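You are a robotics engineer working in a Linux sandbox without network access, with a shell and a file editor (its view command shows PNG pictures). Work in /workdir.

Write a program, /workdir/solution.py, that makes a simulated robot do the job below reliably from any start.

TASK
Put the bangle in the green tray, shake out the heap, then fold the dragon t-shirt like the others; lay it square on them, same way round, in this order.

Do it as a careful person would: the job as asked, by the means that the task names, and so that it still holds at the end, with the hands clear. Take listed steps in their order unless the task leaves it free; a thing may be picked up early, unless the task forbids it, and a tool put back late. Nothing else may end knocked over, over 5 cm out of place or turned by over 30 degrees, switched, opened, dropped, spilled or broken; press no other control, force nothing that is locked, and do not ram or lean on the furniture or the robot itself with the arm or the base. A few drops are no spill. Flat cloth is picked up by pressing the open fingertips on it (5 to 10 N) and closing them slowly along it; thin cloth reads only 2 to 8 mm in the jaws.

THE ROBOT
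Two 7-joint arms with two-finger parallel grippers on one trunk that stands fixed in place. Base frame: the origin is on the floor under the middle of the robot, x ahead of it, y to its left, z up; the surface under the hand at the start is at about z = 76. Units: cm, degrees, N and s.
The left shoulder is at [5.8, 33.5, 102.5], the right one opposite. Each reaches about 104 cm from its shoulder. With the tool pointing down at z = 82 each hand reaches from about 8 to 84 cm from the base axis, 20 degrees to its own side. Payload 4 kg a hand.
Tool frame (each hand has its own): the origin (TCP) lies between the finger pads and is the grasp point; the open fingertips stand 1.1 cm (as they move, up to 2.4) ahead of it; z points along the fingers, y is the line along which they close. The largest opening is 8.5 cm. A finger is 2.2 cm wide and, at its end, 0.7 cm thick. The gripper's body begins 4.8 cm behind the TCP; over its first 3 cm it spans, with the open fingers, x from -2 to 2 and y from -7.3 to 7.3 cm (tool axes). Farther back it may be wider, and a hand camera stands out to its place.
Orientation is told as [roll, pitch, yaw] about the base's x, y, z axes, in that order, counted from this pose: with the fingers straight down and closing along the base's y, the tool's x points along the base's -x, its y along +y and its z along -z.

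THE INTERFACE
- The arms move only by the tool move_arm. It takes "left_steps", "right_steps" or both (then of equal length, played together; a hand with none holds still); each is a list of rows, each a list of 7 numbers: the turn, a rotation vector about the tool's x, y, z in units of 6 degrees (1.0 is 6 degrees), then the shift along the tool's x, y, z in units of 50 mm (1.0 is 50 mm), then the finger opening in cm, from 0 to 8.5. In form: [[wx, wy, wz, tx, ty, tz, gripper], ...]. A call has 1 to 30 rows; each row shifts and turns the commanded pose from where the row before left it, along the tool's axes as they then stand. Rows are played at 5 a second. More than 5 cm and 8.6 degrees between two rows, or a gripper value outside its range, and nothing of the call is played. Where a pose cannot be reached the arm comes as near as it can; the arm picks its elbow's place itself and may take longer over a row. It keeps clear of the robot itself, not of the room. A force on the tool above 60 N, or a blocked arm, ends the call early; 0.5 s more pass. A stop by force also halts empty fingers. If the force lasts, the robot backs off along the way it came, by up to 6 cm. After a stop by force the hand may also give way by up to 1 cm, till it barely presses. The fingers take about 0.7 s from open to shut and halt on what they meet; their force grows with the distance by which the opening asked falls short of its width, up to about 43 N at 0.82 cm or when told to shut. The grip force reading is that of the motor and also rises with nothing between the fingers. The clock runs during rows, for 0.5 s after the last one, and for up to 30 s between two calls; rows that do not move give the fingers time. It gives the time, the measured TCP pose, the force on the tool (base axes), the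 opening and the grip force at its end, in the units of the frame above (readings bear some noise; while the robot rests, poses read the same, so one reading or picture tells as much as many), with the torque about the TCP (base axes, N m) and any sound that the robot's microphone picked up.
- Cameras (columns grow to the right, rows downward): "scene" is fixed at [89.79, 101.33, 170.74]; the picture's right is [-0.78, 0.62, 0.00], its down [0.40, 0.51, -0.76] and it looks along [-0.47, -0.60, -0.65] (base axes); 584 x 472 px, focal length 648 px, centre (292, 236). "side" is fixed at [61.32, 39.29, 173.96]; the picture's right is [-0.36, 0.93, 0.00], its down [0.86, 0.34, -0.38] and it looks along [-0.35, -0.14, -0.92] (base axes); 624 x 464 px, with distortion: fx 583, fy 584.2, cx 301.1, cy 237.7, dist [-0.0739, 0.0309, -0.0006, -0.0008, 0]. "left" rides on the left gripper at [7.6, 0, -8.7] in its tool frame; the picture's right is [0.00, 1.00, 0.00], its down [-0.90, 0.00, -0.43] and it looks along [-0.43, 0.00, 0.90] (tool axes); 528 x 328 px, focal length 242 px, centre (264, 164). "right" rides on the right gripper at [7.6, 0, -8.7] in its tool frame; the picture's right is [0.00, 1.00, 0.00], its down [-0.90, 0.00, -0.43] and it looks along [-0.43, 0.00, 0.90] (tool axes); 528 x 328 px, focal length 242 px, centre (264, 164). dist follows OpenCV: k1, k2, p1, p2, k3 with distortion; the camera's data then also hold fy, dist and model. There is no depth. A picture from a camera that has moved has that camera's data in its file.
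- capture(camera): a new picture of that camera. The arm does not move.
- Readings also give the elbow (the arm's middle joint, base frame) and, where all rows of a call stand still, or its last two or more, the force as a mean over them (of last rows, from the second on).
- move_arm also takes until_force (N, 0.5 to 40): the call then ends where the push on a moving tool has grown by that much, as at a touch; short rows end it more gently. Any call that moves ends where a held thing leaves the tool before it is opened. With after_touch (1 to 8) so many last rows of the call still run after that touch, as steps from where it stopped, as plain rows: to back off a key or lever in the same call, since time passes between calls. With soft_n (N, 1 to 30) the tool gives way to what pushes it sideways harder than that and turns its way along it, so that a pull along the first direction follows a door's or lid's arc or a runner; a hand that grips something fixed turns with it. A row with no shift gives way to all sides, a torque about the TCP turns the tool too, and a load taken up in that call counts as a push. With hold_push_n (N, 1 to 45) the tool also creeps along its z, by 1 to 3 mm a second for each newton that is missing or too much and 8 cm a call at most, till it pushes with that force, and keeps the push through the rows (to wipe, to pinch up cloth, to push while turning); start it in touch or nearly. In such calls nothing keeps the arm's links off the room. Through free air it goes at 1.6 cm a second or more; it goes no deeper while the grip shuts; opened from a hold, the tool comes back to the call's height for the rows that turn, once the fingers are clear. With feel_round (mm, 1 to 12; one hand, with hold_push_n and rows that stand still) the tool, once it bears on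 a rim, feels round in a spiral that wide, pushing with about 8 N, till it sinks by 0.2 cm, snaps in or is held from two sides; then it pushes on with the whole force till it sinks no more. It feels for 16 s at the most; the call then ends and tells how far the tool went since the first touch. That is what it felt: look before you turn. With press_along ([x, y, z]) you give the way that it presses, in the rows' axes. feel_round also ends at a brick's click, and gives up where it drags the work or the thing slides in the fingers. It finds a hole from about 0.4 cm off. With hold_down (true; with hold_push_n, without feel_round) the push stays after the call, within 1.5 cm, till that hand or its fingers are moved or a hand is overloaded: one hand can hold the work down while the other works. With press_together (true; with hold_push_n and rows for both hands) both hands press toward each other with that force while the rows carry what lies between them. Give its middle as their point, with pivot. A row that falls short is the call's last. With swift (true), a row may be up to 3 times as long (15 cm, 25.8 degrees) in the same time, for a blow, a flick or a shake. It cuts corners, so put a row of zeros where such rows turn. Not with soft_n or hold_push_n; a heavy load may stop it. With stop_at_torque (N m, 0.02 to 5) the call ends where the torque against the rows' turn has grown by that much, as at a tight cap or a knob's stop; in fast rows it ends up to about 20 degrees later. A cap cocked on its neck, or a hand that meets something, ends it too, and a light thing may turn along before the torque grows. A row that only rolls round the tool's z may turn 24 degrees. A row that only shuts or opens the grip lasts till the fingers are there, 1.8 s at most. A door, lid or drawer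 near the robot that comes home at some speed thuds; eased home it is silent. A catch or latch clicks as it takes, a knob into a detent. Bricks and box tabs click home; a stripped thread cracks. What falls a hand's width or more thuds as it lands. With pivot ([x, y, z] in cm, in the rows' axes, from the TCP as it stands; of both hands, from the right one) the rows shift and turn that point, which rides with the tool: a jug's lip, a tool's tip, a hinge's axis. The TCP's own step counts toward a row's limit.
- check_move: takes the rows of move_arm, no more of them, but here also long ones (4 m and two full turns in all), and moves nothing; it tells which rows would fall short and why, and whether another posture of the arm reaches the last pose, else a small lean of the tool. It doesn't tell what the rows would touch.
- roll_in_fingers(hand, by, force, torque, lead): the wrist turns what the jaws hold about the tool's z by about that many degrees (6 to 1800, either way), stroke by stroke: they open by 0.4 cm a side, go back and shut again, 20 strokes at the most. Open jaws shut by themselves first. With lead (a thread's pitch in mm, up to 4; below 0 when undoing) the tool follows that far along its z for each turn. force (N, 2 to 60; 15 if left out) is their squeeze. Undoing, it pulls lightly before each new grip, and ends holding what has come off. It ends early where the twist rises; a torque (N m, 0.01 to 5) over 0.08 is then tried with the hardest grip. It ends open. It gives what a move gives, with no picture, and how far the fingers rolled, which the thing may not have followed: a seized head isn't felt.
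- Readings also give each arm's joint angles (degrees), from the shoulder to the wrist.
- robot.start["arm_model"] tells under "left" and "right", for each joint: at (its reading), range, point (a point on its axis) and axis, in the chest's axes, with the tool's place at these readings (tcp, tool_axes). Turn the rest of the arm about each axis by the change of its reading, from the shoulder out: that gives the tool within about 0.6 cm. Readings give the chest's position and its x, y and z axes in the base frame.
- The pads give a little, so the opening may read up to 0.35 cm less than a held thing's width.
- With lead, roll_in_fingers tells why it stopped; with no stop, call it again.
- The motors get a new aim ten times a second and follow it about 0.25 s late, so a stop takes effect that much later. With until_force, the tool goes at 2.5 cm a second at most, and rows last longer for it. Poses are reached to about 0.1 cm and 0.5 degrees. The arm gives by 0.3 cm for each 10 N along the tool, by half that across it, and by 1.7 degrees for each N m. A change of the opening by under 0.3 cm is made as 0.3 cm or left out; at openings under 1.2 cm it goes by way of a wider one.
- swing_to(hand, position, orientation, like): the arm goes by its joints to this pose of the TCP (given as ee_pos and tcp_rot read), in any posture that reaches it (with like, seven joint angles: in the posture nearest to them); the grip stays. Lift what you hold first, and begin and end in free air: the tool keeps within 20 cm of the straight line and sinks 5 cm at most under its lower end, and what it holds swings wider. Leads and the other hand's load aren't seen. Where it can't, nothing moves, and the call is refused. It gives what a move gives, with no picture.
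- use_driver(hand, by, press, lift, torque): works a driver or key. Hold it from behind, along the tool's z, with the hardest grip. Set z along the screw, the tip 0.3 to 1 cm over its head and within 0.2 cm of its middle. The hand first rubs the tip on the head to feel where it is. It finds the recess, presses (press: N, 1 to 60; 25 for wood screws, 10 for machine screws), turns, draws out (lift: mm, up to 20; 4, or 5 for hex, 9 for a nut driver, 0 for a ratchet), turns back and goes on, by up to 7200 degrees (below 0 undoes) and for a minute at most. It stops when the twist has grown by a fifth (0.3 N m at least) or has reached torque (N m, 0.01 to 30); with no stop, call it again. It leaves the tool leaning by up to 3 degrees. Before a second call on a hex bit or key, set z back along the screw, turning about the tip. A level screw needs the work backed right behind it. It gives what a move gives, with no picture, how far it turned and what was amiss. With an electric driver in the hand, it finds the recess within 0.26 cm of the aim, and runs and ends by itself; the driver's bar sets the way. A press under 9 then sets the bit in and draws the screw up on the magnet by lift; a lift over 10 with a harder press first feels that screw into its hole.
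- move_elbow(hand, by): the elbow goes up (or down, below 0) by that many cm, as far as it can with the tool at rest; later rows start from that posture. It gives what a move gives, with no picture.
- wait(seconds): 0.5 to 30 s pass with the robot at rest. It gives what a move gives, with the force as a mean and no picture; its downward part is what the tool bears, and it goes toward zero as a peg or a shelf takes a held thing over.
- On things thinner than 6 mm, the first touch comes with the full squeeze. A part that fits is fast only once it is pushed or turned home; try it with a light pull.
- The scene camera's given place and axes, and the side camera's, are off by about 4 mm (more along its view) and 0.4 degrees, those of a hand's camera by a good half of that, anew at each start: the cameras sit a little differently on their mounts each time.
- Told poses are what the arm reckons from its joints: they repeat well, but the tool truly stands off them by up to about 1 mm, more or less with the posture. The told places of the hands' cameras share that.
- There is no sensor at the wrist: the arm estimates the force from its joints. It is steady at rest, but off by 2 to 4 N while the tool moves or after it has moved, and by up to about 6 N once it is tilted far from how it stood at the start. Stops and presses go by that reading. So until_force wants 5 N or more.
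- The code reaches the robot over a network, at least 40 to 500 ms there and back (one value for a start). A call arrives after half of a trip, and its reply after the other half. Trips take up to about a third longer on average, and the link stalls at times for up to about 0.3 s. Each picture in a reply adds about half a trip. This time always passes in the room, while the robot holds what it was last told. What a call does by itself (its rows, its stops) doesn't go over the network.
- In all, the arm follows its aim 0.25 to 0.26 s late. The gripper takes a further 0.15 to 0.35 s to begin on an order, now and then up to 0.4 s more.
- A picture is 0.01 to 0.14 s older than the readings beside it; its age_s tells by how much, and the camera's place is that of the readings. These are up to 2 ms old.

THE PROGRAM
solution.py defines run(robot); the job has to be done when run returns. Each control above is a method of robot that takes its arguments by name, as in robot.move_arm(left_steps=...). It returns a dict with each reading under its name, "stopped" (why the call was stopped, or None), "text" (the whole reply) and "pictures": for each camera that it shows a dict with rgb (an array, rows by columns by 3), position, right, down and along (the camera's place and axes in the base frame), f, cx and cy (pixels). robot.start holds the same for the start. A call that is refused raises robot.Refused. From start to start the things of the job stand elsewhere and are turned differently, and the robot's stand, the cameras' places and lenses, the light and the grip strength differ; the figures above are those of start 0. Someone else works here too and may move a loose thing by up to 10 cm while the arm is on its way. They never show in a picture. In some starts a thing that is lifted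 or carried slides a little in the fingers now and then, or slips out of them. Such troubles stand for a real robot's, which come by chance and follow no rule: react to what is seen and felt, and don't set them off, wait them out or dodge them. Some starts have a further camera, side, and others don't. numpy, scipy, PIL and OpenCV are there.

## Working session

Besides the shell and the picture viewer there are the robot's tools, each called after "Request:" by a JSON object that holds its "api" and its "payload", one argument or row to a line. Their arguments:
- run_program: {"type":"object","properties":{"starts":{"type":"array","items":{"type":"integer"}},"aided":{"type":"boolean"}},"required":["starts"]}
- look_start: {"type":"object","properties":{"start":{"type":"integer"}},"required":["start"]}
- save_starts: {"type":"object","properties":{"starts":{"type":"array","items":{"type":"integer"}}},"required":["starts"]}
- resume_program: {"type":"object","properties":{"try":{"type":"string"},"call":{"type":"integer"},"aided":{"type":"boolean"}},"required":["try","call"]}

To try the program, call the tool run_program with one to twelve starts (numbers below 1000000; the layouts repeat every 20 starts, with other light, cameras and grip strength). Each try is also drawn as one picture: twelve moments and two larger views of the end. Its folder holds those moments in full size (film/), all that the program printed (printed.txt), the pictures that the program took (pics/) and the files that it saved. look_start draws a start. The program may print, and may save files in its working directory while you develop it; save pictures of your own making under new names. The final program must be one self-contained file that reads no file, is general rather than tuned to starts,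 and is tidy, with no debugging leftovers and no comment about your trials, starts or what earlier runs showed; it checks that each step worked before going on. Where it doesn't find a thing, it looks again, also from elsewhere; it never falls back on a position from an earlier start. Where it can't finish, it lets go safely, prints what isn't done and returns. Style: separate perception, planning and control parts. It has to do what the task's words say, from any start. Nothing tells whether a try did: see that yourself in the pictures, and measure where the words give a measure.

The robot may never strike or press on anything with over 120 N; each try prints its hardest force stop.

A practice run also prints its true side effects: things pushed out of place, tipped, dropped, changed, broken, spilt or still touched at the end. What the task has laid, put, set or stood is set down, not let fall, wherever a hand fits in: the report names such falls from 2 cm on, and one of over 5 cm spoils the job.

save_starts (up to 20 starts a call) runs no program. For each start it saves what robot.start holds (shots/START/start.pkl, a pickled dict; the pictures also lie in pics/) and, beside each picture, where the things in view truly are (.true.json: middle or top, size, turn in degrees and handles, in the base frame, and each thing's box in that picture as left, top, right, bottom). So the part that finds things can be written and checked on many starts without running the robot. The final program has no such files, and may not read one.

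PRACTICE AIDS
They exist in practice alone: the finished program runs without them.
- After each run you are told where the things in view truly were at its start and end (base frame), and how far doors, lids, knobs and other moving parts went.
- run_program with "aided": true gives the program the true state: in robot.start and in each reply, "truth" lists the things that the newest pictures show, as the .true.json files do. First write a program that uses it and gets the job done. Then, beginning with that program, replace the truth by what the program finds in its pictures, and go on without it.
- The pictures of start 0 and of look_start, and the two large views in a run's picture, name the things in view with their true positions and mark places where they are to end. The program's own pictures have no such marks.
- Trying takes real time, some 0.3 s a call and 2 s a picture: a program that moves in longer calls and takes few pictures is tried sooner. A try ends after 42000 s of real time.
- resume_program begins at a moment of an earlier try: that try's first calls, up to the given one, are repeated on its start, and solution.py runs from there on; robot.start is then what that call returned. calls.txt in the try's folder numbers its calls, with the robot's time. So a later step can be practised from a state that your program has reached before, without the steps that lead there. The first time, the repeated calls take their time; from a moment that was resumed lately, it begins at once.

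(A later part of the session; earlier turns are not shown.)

View /workdir/tmp/m.png

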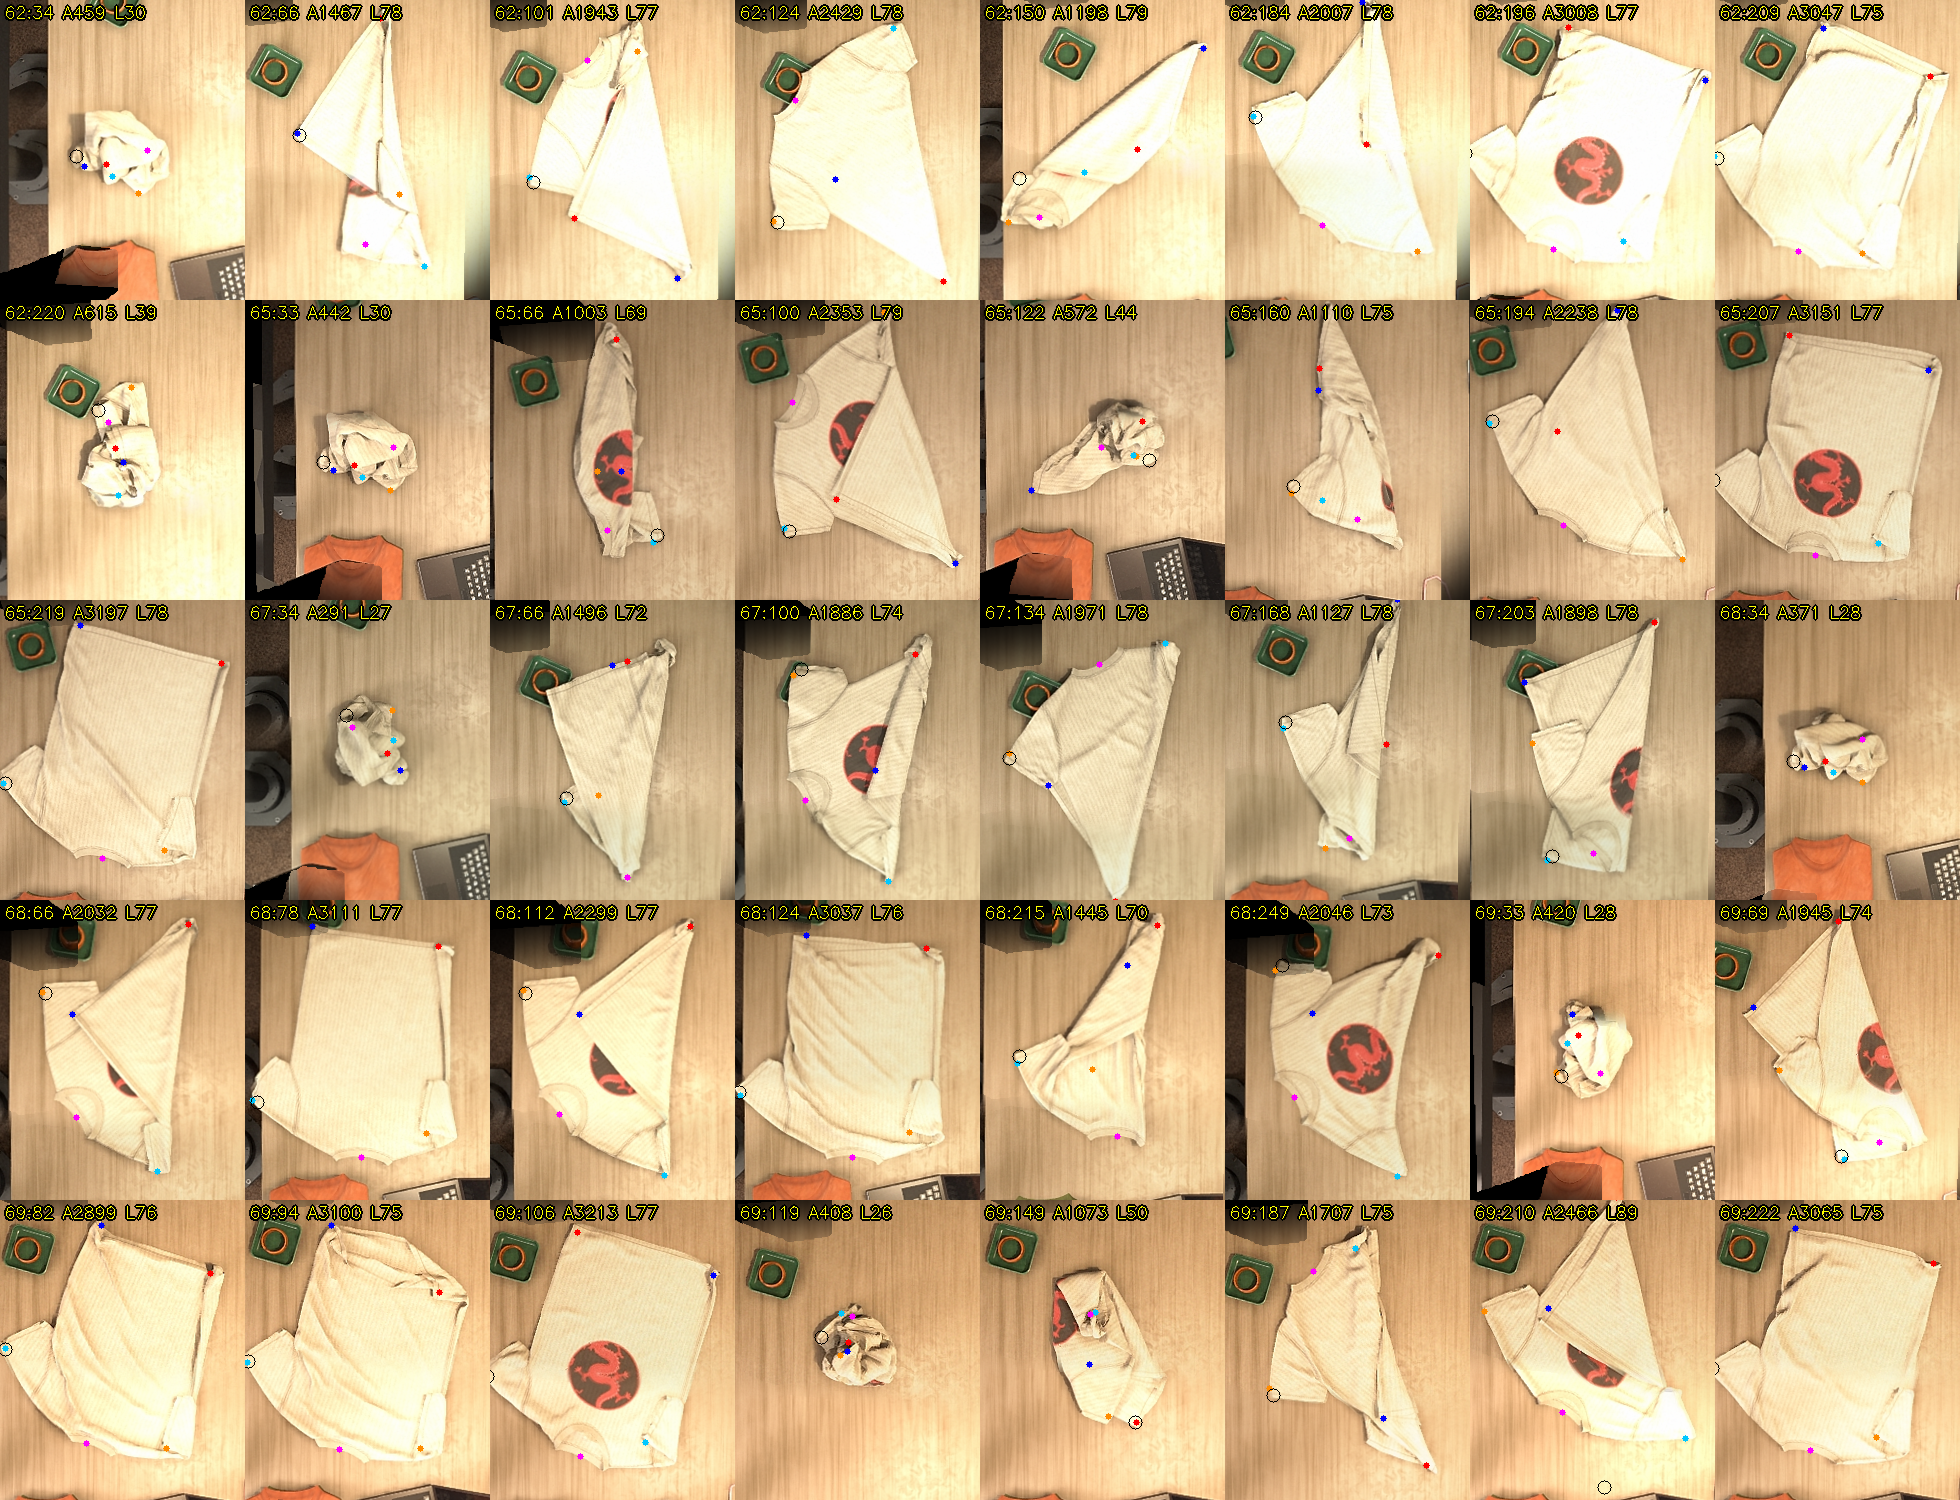

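```bash
cd /workdir && cat src/p0_head.py src/p1_perception.py
```

```text
"""Bangle into the tray; shake out the heap; fold the t-shirt and lay it on the pile.

Lengths are in cm and angles in degrees, in the base frame. A place on the shirt is
(u, v): u runs across it from its middle line, v from the hem toward the collar.
"""
import re
from contextlib import suppress
from dataclasses import dataclass, replace
from itertools import product

import cv2
import numpy as np
from scipy import ndimage, optimize, stats
from scipy.spatial import KDTree
from scipy.spatial.transform import Rotation, Slerp

HANDS = ("left", "right")
TABLE = 76.0
BANGLE_RADIUS = 3.35
PILE_TOP, PILE_BULGE = TABLE + 4.0, np.array([1.4, 0.5])

HALF_SHIRT = np.array([(24, 0), (24, 41), (29.5, 40), (36, 52), (20, 62), (8.3, 66.7), (4, 65.2)])
OUTLINE = np.vstack([HALF_SHIRT, HALF_SHIRT[::-1] * [-1, 1]])
SHIRT_LENGTH = HALF_SHIRT[:, 1].max()
NECKLINE = (1.5, 7.2, 20), (-1.7, 0, -5.7)
PRINT_PLACE, PRINT_RADIUS = np.array([0, 42.0]), 10.3


class GiveUp(Exception):
    """A step cannot be finished."""


def norm(vector):
    return np.linalg.norm(vector, axis=-1)


def unit(angle):
    return np.array([np.cos(np.radians(angle)), np.sin(np.radians(angle))])


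def bearing(vector):
    return np.degrees(np.arctan2(vector[1], vector[0]))


def wrap(angle, period=360):
    return (angle + period / 2) % period - period / 2


# ---------------------------------------------------------------- perception

CELL = 1 / 3
ORIGIN = np.array([12.0, -78.0])
GRID = ORIGIN + CELL * np.moveaxis(np.indices((300, 504)), 0, -1)
OPEN_FINGER = np.array([(84, 190), (126, 190), (166, 243), (265, 272), (265, 330), (118, 330), (106, 294), (80, 232)])
SHUT_FINGER = np.array([(0, 183), (26, 183), (42, 202), (52, 244), (96, 242), (232, 330), (0, 330)])


def cells(points):
    """Map places as OpenCV points."""
    return np.round((np.asarray(points)[..., :2] - ORIGIN)[..., ::-1] / CELL).astype(np.int32)


def area(mask):
    return mask.sum() * CELL ** 2


def blur(image, sigma):
    return cv2.GaussianBlur(image.astype(np.float32), (0, 0), sigma / CELL)


def depth(mask):
    """How far each cell lies inside the mask."""
    return CELL * cv2.distanceTransform(mask.astype(np.uint8), cv2.DIST_L2, 5)


def grown(mask, by):
    return depth(~mask) <= by if by > 0 else depth(mask) > -by


def opened(mask, radius):
    return grown(grown(mask, -radius), radius)


def closed(mask, radius):
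    return ndimage.binary_fill_holes(grown(grown(mask, radius), -radius) | mask)


def patches(mask, least):
    """The connected parts of a mask from a given area on, largest first."""
    labels, _ = ndimage.label(mask)
    sizes = np.bincount(labels.ravel()) * CELL ** 2
    return [labels == k for k in np.argsort(-sizes) if k and sizes[k] >= least]


def filled(*polygons):
    mask = np.zeros(GRID.shape[:2], np.uint8)
    for polygon in polygons:
        cv2.fillPoly(mask, [cells(polygon)], 1)
    return mask > 0


def hull(mask):
    return cv2.convexHull(GRID[mask].astype(np.float32))[:, 0].astype(float)


def lookup(image, points):
    index = np.moveaxis((np.asarray(points)[..., :2] - ORIGIN) / CELL, -1, 0)
    values = ndimage.map_coordinates(image, index.reshape(2, -1), order=1, mode="nearest")
    return values.reshape(index.shape[1:])


class TopView:
    """A picture of a hand's camera, redrawn as a map of log colours at one height."""

    def __init__(self, picture, height=TABLE + 0.3, finger=OPEN_FINGER):
        self.height, self.camera = height, np.array(picture["position"])
        rays = np.dstack([GRID, np.full(GRID.shape[:2], height)]) - self.camera
        ahead = np.maximum(rays @ picture["along"], 1e-3)
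        pixel = [(picture[centre] + picture["f"] * (rays @ picture[axis]) / ahead).astype(np.float32)
                 for centre, axis in (("cx", "right"), ("cy", "down"))]
        free = np.ones(picture["rgb"].shape[:2], np.uint8)
        for side in (1, -1):
            cv2.fillPoly(free, [(finger * [side, 1] + [picture["cx"], 0]).astype(np.int32)], 0)
        self.seen = grown(cv2.remap(free, *pixel, cv2.INTER_NEAREST) > 0, -0.7)
        rgb = cv2.remap(np.ascontiguousarray(picture["rgb"]), *pixel, cv2.INTER_LINEAR, borderMode=cv2.BORDER_REPLICATE)
        self.colour = np.log(blur(rgb, 0.25) + 8)
        self.light = self.colour.mean(-1)
        redness = self.colour[..., 0] - self.colour[..., 1]
        wood = self.seen & (self.light > np.median(self.light[self.seen])) & (np.abs(redness - 0.2) < 0.2)
        self.redness = redness - np.median(redness[wood]) if wood.any() else redness - 0.2

    def dark(self):
        return self.seen & (self.light < np.median(self.light[self.seen]) - 0.75)

    def coloured(self):
        return self.seen & (np.abs(self.redness) > 0.25)

    def things(self):
        slope = np.hypot(*np.gradient(blur(self.colour[..., 2], 0.5), CELL))
        return (slope > 0.13) & grown(self.seen, -0.7) | self.dark() | self.coloured()


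def find_bangle(picture):
    """The middle of the orange ring, or None."""
    view = TopView(picture, TABLE + 1.1)
    for patch in patches(opened(closed(view.seen & (view.redness > 0.18), 0.7), 1), 20):
        middle, radius = cv2.minEnclosingCircle(GRID[patch].astype(np.float32))
        round_ = 2.8 < radius < 5.5 and area(patch) > 0.7 * np.pi * radius ** 2
        if round_ and lookup(view.redness, middle) < 0.18:
            return GRID[patch].mean(0)
    return None


def find_held_bangle(picture, tip):
    """The middle of the bangle whose wall is between the fingertips, or None."""
    circle = BANGLE_RADIUS * unit(np.arange(0, 360, 10)).T
    match = np.max([lookup(1.0 * (TopView(picture, tip[2] + up).redness > 0.18), tip[:2] + circle[:, None] + circle).mean(1)
                    for up in (1, 3)], 0)
    return tip[:2] + circle[match.argmax()] if match.max() > 0.35 else None


def find_tray(picture):
    """Corners of the green tray's rim, or None unless all of it shows."""
    view = TopView(picture, TABLE + 2)
    for patch in patches(closed(view.seen & (view.redness < -0.23), 2.5), 40):
        box = cv2.minAreaRect(GRID[patch].astype(np.float32))
        if 9 < min(box[1]) and max(box[1]) < 20 and view.redness[patch].min() < -0.33 and view.seen[grown(patch, 0.5)].all():
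            return cv2.boxPoints(box).astype(float)
    return None


def follow_tray(picture, corners):
    """The tray's corners anew, from a near picture that may show only a part of it or none."""
    view = TopView(picture, TABLE + 2)
    green = view.seen & (view.redness < -0.25)
    wood = view.seen & (np.abs(view.redness) < 0.1) & (view.light > np.median(view.light[view.seen]) - 0.3)
    middle = corners.mean(0)
    body = GRID[filled(corners)][::5] - middle
    places = GRID[norm(GRID - middle) < 12]
    match = lookup(1.0 * green - wood, places[:, None] + body).mean(1) - 0.01 * norm(places - middle)
    return corners - middle + places[match.argmax()] if match.max() > 0.25 and norm(view.camera[:2] - middle) < 14 else corners


@dataclass
class Stack:
    """A folded garment: its middle, the bearing of its collar end and its size."""
    middle: np.ndarray
    heading: float
    length: float
    width: float

    def place(self, along, across):
        """The point that far from the folded end, and to the left of the middle line."""
        return self.middle + (along - self.length / 2) * unit(self.heading) + across * unit(self.heading + 90)

    def locate(self, points):
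        return (points[..., :2] - self.place(0, 0)) @ np.transpose([unit(self.heading), unit(self.heading + 90)])

    def outside(self, points):
        """How far points lie outside its outline."""
        return (np.abs(self.locate(points) - (self.length / 2, 0)) - (self.length / 2, self.width / 2)).max(-1)

    def corners(self):
        return np.array([self.place(a * self.length, b * self.width / 2) for a, b in ((0, 1), (0, -1), (1, -1), (1, 1))])


def box_round(mask, heading):
    """The rectangle round a mask, along its straight edges and nearest to a heading."""
    slope = np.gradient(blur(mask, 1))
    normals = slope[0] + 1j * slope[1]
    heading += wrap(np.angle((normals ** 4).sum(), deg=True) / 4 - heading, 90)
    axes = np.array([unit(heading), unit(heading + 90)])
    low, high = np.percentile(GRID[mask] @ axes.T, (0.1, 99.9), axis=0)
    return Stack((low + high) / 2 @ axes, heading, *(high - low + CELL))


def skyline(mask, origin, heading):
    """For each cm to the left of a line, how far ahead along it a mask reaches."""
    offsets = GRID[mask] - origin
    lefts = np.round(offsets @ unit(heading + 90)).astype(int)
    steps = np.unique(lefts)
    return steps, ndimage.maximum(offsets @ unit(heading), lefts - steps[0], steps - steps[0]) + CELL / 2


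def neck_offset(mask, origin, heading, lefts):
    """How far the neck lies to the left of a line along the shirt, by the outline at so many cm left of the neck."""
    outline = skyline(mask, origin, heading)

    def misfit(middle):
        rest = np.interp(middle + lefts, *outline) - np.interp(np.abs(lefts), *NECKLINE)
        return np.abs(rest - np.polyval(np.polyfit(lefts, rest, 1), lefts)).mean() + 0.015 * abs(middle)

    return min(np.arange(-5, 5.1, 0.25), key=misfit)


def straight_edge(mask, origin, outward, half):
    """The ends, right one first, of the mask's edge that lies ahead of a point, and how far it bulges at most."""
    lefts, reach = skyline(mask, origin, outward)
    near = np.abs(lefts) <= half
    line = stats.theilslopes(reach[near], lefts[near], method="joint")[:2]
    ends = [origin + left * unit(outward + 90) + np.polyval(line, left) * unit(outward) for left in (-half, half)]
    return np.array(ends), (reach - np.polyval(line, lefts))[near].max()


def find_pile(picture, near):
    """The pile of coloured garments that lies nearest to a place, or None; its collar is told by the seams."""
    view = TopView(picture, PILE_TOP - 0.5)
    least = 0.2
    for _ in range(2):
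        found = patches(opened(closed(view.seen & (view.redness > least), 0.4), 1.5), 400)
        if not found:
            return None
        mask = min(found, key=lambda patch: norm(GRID[patch].mean(0) - near))
        least = 0.6 * np.median(view.redness[mask])
    seams = (blur(view.light, 1) - view.light)[grown(mask, -2.5)]
    collar = np.median(GRID[grown(mask, -2.5)][seams > np.percentile(seams, 98)], 0)
    top = box_round(mask, bearing(collar - GRID[mask].mean(0)))
    return Stack(top.middle, top.heading, *(PILE_BULGE + (top.length, top.width)))


def patched(colour, known):
    """A colour map in which the unknown cells are filled in from the known ones."""
    small = cv2.resize(np.dstack([colour, np.ones(known.shape)]) * known[..., None], None, fx=1 / 6, fy=1 / 6,
                       interpolation=cv2.INTER_AREA)
    spread = sum(weight * cv2.GaussianBlur(small, (0, 0), sigma) for weight, sigma in ((1, 1.5), (0.02, 4), (1e-4, 16)))
    guess = cv2.resize(spread[..., :3] / (spread[..., 3:] + 1e-15), known.shape[::-1])
    return np.where(known[..., None], colour, guess)


@dataclass
class Sight:
    """Masks of the shirt, of its print and of all that a camera saw."""
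    cloth: np.ndarray
    ink: np.ndarray
    seen: np.ndarray

    def inside(self, point, by=1.3):
        """The nearest point that lies well on the cloth."""
        points = GRID[grown(self.cloth, -by)]
        return points[norm(points - point).argmin()]

    def end(self, heading):
        """A point just inside the cloth's farthest end in a direction."""
        points = GRID[self.cloth]
        return self.inside(points[(points @ unit(heading)).argmax()])

    def tips(self, near):
        """Points just inside the corners of the cloth's outline, the nearest to a place first."""
        corners = cv2.approxPolyDP(hull(self.cloth).astype(np.float32), 3, True)[:, 0]
        return [self.inside(corner) for corner in corners[np.argsort(norm(corners - near))]]

    def extent(self):
        corners = hull(self.cloth)
        return norm(corners[:, None] - corners).max()

    def armpit(self):
        """The deepest notch in the cloth's outline."""
        return GRID[~self.cloth][depth(filled(hull(self.cloth)))[~self.cloth].argmax()]

    def box(self, heading):
        return box_round(opened(self.cloth, 2), heading)


class Backdrop:
    """How the table looks from one place without the shirt, which lies within `hidden` in this view."""

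    def __init__(self, view, edge, hidden):
        self.view = view
        on_top = GRID[..., 0] > edge + 1.7
        self.taken = closed(view.things() & on_top, 1) & ~hidden
        self.fixed = grown(self.taken, 1) | (GRID[..., 0] < edge)
        self.wood = view.seen & on_top & ~self.fixed & ~hidden
        self.bare = patched(view.colour, self.wood)
        glare = np.maximum(blur(self.bare[..., 2], 2) - np.median(self.bare[self.wood, 2]), 0)
        self.weight = np.exp(-10 * glare) / (20 ** 2 + norm(GRID - view.camera[:2]) ** 2) ** 2

    def votes(self, picture):
        """Weighted votes of a later picture from the same place: seen, pale cloth, dark, and dark red."""
        view = TopView(picture, self.view.height)
        both = view.seen & self.view.seen
        change = view.colour - self.view.colour
        counts, bins = np.histogram(change[both & self.wood][:, 2], 100, (-1, 1))
        gain = np.median(change[both & self.wood & (np.abs(change[..., 2] - bins[counts.argmax()] - 0.01) < 0.04)], 0)
        same = self.fixed & (np.abs(change - gain).max(-1) < 0.25)
        red, green, blue = np.moveaxis(view.colour - gain - self.bare, -1, 0)
        pale = np.clip(blue / 0.4, -0.2, 1.2) * 0.4 + np.clip((blue - red) / 0.2, -0.5, 1.2) * 0.3 \
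            + np.clip((green - red) / 0.1, -0.5, 1.2) * 0.3
        dark = ~same & (green < -0.2)
        return both * self.weight * np.array([both, pale * (~same & (green > -0.5)), dark, dark & (red - green > 0.2)])


def find_shirt(backdrops, pictures, without_ink):
    """Masks of the shirt and of its print; the print is not looked for in `without_ink`."""
    votes = sum(backdrop.votes(picture) for backdrop, picture in zip(backdrops, pictures))
    pale, dark, red = votes[1:] / (votes[0] + 1e-20)
    cloth = opened(pale > 0.36, 0.6)
    ink = (dark > 0.5) & grown(opened((red > 0.5) & ~without_ink, 0.3), 4) & grown(cloth, PRINT_RADIUS + 1) & ~without_ink
    found = patches(closed(cloth | ink, 1.5), 100)
    if not found:
        raise GiveUp("the shirt is not to be seen")
    return Sight(found[0], ink & found[0], votes[0] > 0)


def paler(colour, wood, least):
    """Where log colours are paler than at the places that show wood."""
    change = colour - np.median(colour[wood], 0)
    return (change[..., 2] > least[0]) & (change @ (-0.8, 0.4, 0.6) > least[1])


def wood_round(view, stack):
    ring = view.seen & (np.abs(stack.outside(GRID) - 8) < 4) & (np.abs(view.redness) < 0.08)
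    return ring & (view.light > np.percentile(view.light[view.seen], 60) - 0.3)


def cloth_at(mask, stack):
    """The parts of a mask that lie largely within a stack's outline."""
    outside = stack.outside(GRID)
    parts = [patch for patch in patches(opened(mask & (outside < 9), 0.6), 5) if (outside[patch] < 0).mean() > 0.3]
    return mask & np.any(parts, 0)


def find_on_pile(before, after, pile):
    """The shirt on the pile, from pictures taken at one place before and after it was laid there; or None."""
    before, view = (TopView(picture, PILE_TOP + 1.3) for picture in (before, after))
    wood = wood_round(view, pile)
    pale = cloth_at(view.seen & paler(view.colour, wood, (-0.15, 0.04)) & paler(view.colour - before.colour, wood, (0.1, -1)), pile)
    if area(pale) < 200:
        return None
    ink = opened(filled(hull(pale)) & view.seen & (view.colour[..., 1] < np.median(view.colour[pale, 1]) - 0.4), 1)
    return Sight(closed(pale | ink, 2), ink, view.seen)


def find_hem(picture, lower):
    """The corners of the hem, left one first, seen by a hand that holds the upper part up over the `lower` one; or None."""
    view = TopView(picture, TABLE + 0.8, SHUT_FINGER)
    cloth = closed(cloth_at(view.seen & paler(view.colour, wood_round(view, lower), (0, 0.08)), lower), 2)
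    if area(cloth) < 250:
        return None
    ends, _ = straight_edge(cloth, GRID[cloth].mean(0), lower.heading, 8)
    left = bearing(ends[1] - ends[0])
    offsets = GRID[cloth] - ends.mean(0)
    reach = np.percentile(offsets[offsets @ unit(left - 90) > -7] @ unit(left), (99, 1))
    return ends.mean(0) + np.outer(reach, unit(left)) if -9 < reach[0] - reach[1] - lower.width < 5 else None


class Table:
    """What is where on the table at the start."""

    def __init__(self, pictures):
        views = [TopView(picture) for picture in pictures]
        self.edge = self.near_edge(views)
        self.top = (GRID[..., 0] > self.edge) & closed(np.any([view.seen for view in views], 0), 3)
        self.heap = self.find_heap(views)
        self.backdrops = [Backdrop(view, self.edge, grown(self.heap, 5)) for view in views]
        things = np.any([backdrop.taken for backdrop in self.backdrops], 0)
        bulky = opened(closed(np.any([view.dark() for view in views], 0) & things, 1), 4)
        for patch in patches(bulky, 250):
            things |= closed(things & grown(patch, 18), 7)
        things = opened(closed(things, 0.5), 1.2)
        self.taken = things & np.any(patches(things, 20), 0)

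    @staticmethod
    def near_edge(views):
        light = np.ma.concatenate([np.ma.array(np.diff(blur(view.light, 0.4), axis=0), mask=~view.seen[:-1])
                                   for view in views], 1)
        step = np.ma.median(light, 1).filled(0)[:int(40 / CELL)]
        return ORIGIN[0] + CELL * (np.flatnonzero(step > 0.6 * step.max())[-1] - 0.5)

    def find_heap(self, views):
        things = np.any([view.things() for view in views], 0) & (GRID[..., 0] > self.edge + 1.7)
        coloured = np.any([view.coloured() for view in views], 0)
        bright = np.any([view.seen & (view.light > np.median(view.light[view.seen])) for view in views], 0)
        rumpled = closed(things & ~grown(opened(closed(coloured, 0.5), 3), 3), 2)
        found = [patch for patch in patches(opened(rumpled, 3), 200) if bright[patch].mean() > 0.35]
        if not found:
            raise GiveUp("no heap is to be seen")
        return filled(hull(min(found, key=lambda patch: norm(GRID[patch].mean(0)))))

    def shirt(self, pictures):
        """The shirt, from pictures taken where the first ones were."""
        return find_shirt(self.backdrops, pictures, grown(self.taken, 1) | ~self.top)


def cut(polygon, normal, offset):
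    """The part of a polygon on the inner side of a line."""
    beyond = polygon @ normal - offset
    following = np.roll(polygon, -1, 0)
    crosses = beyond * np.roll(beyond, -1) < 0
    share = beyond / np.where(crosses, beyond - np.roll(beyond, -1), 1)
    points = np.stack([polygon, polygon + share[:, None] * (following - polygon)], 1)
    return points[np.stack([beyond <= 0, crosses], 1)]


def mirrored(points, normal, offset):
    return points - 2 * (points @ normal - offset)[..., None] * normal


@dataclass
class Shirt:
    """A flat shirt with one straight fold: what lies beyond `crease` in the direction `flap` is turned over.

    `hem` is the middle of the hem, `heading` the bearing of the collar; u runs to the left of it."""
    hem: np.ndarray
    heading: float
    flap: float = 0.0
    crease: float = 99.0
    misfit: float = 0.0
    face_up: bool = False

    def place(self, points):
        return self.hem + np.asarray(points) @ np.array([unit(self.heading + 90), unit(self.heading)])

    def beyond(self, point):
        return np.asarray(point) @ unit(self.flap) - self.crease

    def parts(self, polygon=OUTLINE):
        """Where the main part of a shape on the shirt lies, and where its turned part."""
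        normal = unit(self.flap)
        turned = mirrored(cut(polygon, -normal, -self.crease), normal, self.crease)
        return self.place(cut(polygon, normal, self.crease)), self.place(turned)

    def print_parts(self):
        return self.parts(PRINT_PLACE + PRINT_RADIUS * unit(np.arange(0, 360, 20)).T)


class ShirtFit:
    """Fits the outline of a once folded shirt to what is seen."""
    MIDDLE = np.array([0, 33.0])

    def __init__(self, sight):
        self.sight, self.places = sight, GRID[1::3, 1::3].copy()
        self.cloth, self.ink, self.seen = (cv2.resize(mask.astype(np.float32), None, fx=CELL, fy=CELL, interpolation=cv2.INTER_AREA)
                                           for mask in (sight.cloth, sight.ink, sight.seen))

    def shirt(self, values):
        x, y, heading, flap, crease = values
        shirt = Shirt(np.zeros(2), heading, flap, crease + self.MIDDLE @ unit(flap))
        shirt.hem = np.array([x, y]) - shirt.place(self.MIDDLE)
        return shirt

    def drawn(self, polygons):
        image = np.zeros(self.sight.cloth.shape, np.uint8)
        for polygon in filter(len, polygons):
            cv2.fillPoly(image, [cells(polygon)], 255)
        return cv2.resize(image, self.cloth.shape[::-1], interpolation=cv2.INTER_AREA) * np.float32(1 / 255)

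    def misfit(self, values):
        shirt = self.shirt(values)
        surplus = (self.drawn(shirt.parts()) - self.cloth) * self.seen
        inward = shirt.crease - (self.places - shirt.hem) @ unit(shirt.heading + 90 - shirt.flap)
        wrong = (np.abs(surplus) * np.where((surplus > 0) & (inward < 10), 0.4, 1)).sum()
        if self.ink.any():
            wrong += 2 * (self.ink * (1 - self.drawn(shirt.print_parts()))).sum()
        return wrong / self.cloth.sum()

    def guesses(self):
        """Each way to fold the shirt, laid with its crease along each long side of the cloth."""
        corners = cv2.approxPolyDP(hull(self.sight.cloth).astype(np.float32), 2, True)[:, 0]
        sides = np.roll(corners, -1, 0) - corners
        outward = [bearing(side) - 90 for side in sides[np.argsort(-norm(sides))[:3]]]
        middle, stage = GRID[self.sight.cloth].mean(0), GRID.mean((0, 1))
        for flap in range(0, 360, 10):
            for crease in (0, 4, 8, 12, 16, 21, 26, 36):
                moments = cv2.moments(self.drawn(self.shirt([*stage, 0, flap, crease]).parts()))
                offset = ORIGIN + CELL + np.array([moments["m01"], moments["m10"]]) / moments["m00"] - stage
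                for side in outward:
                    heading = side - 90 + flap
                    yield np.array([*(middle - norm(offset) * unit(bearing(offset) + heading)), heading, flap, crease])

    def refined(self, guess):
        simplex = guess + np.vstack([np.zeros(5), np.diag([2, 2, 5, 7, 2])])
        return optimize.minimize(self.misfit, guess, method="Nelder-Mead",
                                 options={"initial_simplex": simplex, "xatol": 0.2, "fatol": 1e-3, "maxfev": 250})

    def shows_front(self, shirt):
        """Whether the main part lies face up, by where the print shows."""
        main, turned = (self.drawn([part]) for part in shirt.print_parts())
        covered = self.drawn(shirt.parts()[1:])
        expected = [(False, 0 * main), (False, turned), (True, main), (True, main * (1 - covered))]
        return min(expected, key=lambda case: np.maximum(case[1] - self.ink, 6 * (self.ink - case[1])).sum())[0]

    def best(self):
        unlike = []
        for guess in sorted(self.guesses(), key=self.misfit):
            if len(unlike) < 14 and all(np.abs(wrap(guess[2:4] - other[2:4])).max() > 15 for other in unlike):
                unlike.append(guess)
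        fits = [self.refined(guess) for guess in unlike]
        fit = self.refined(min(fits, key=lambda fit: fit.fun).x)
        shirt = self.shirt(fit.x)
        shirt.misfit, shirt.face_up = fit.fun, self.shows_front(shirt)
        return shirt
```

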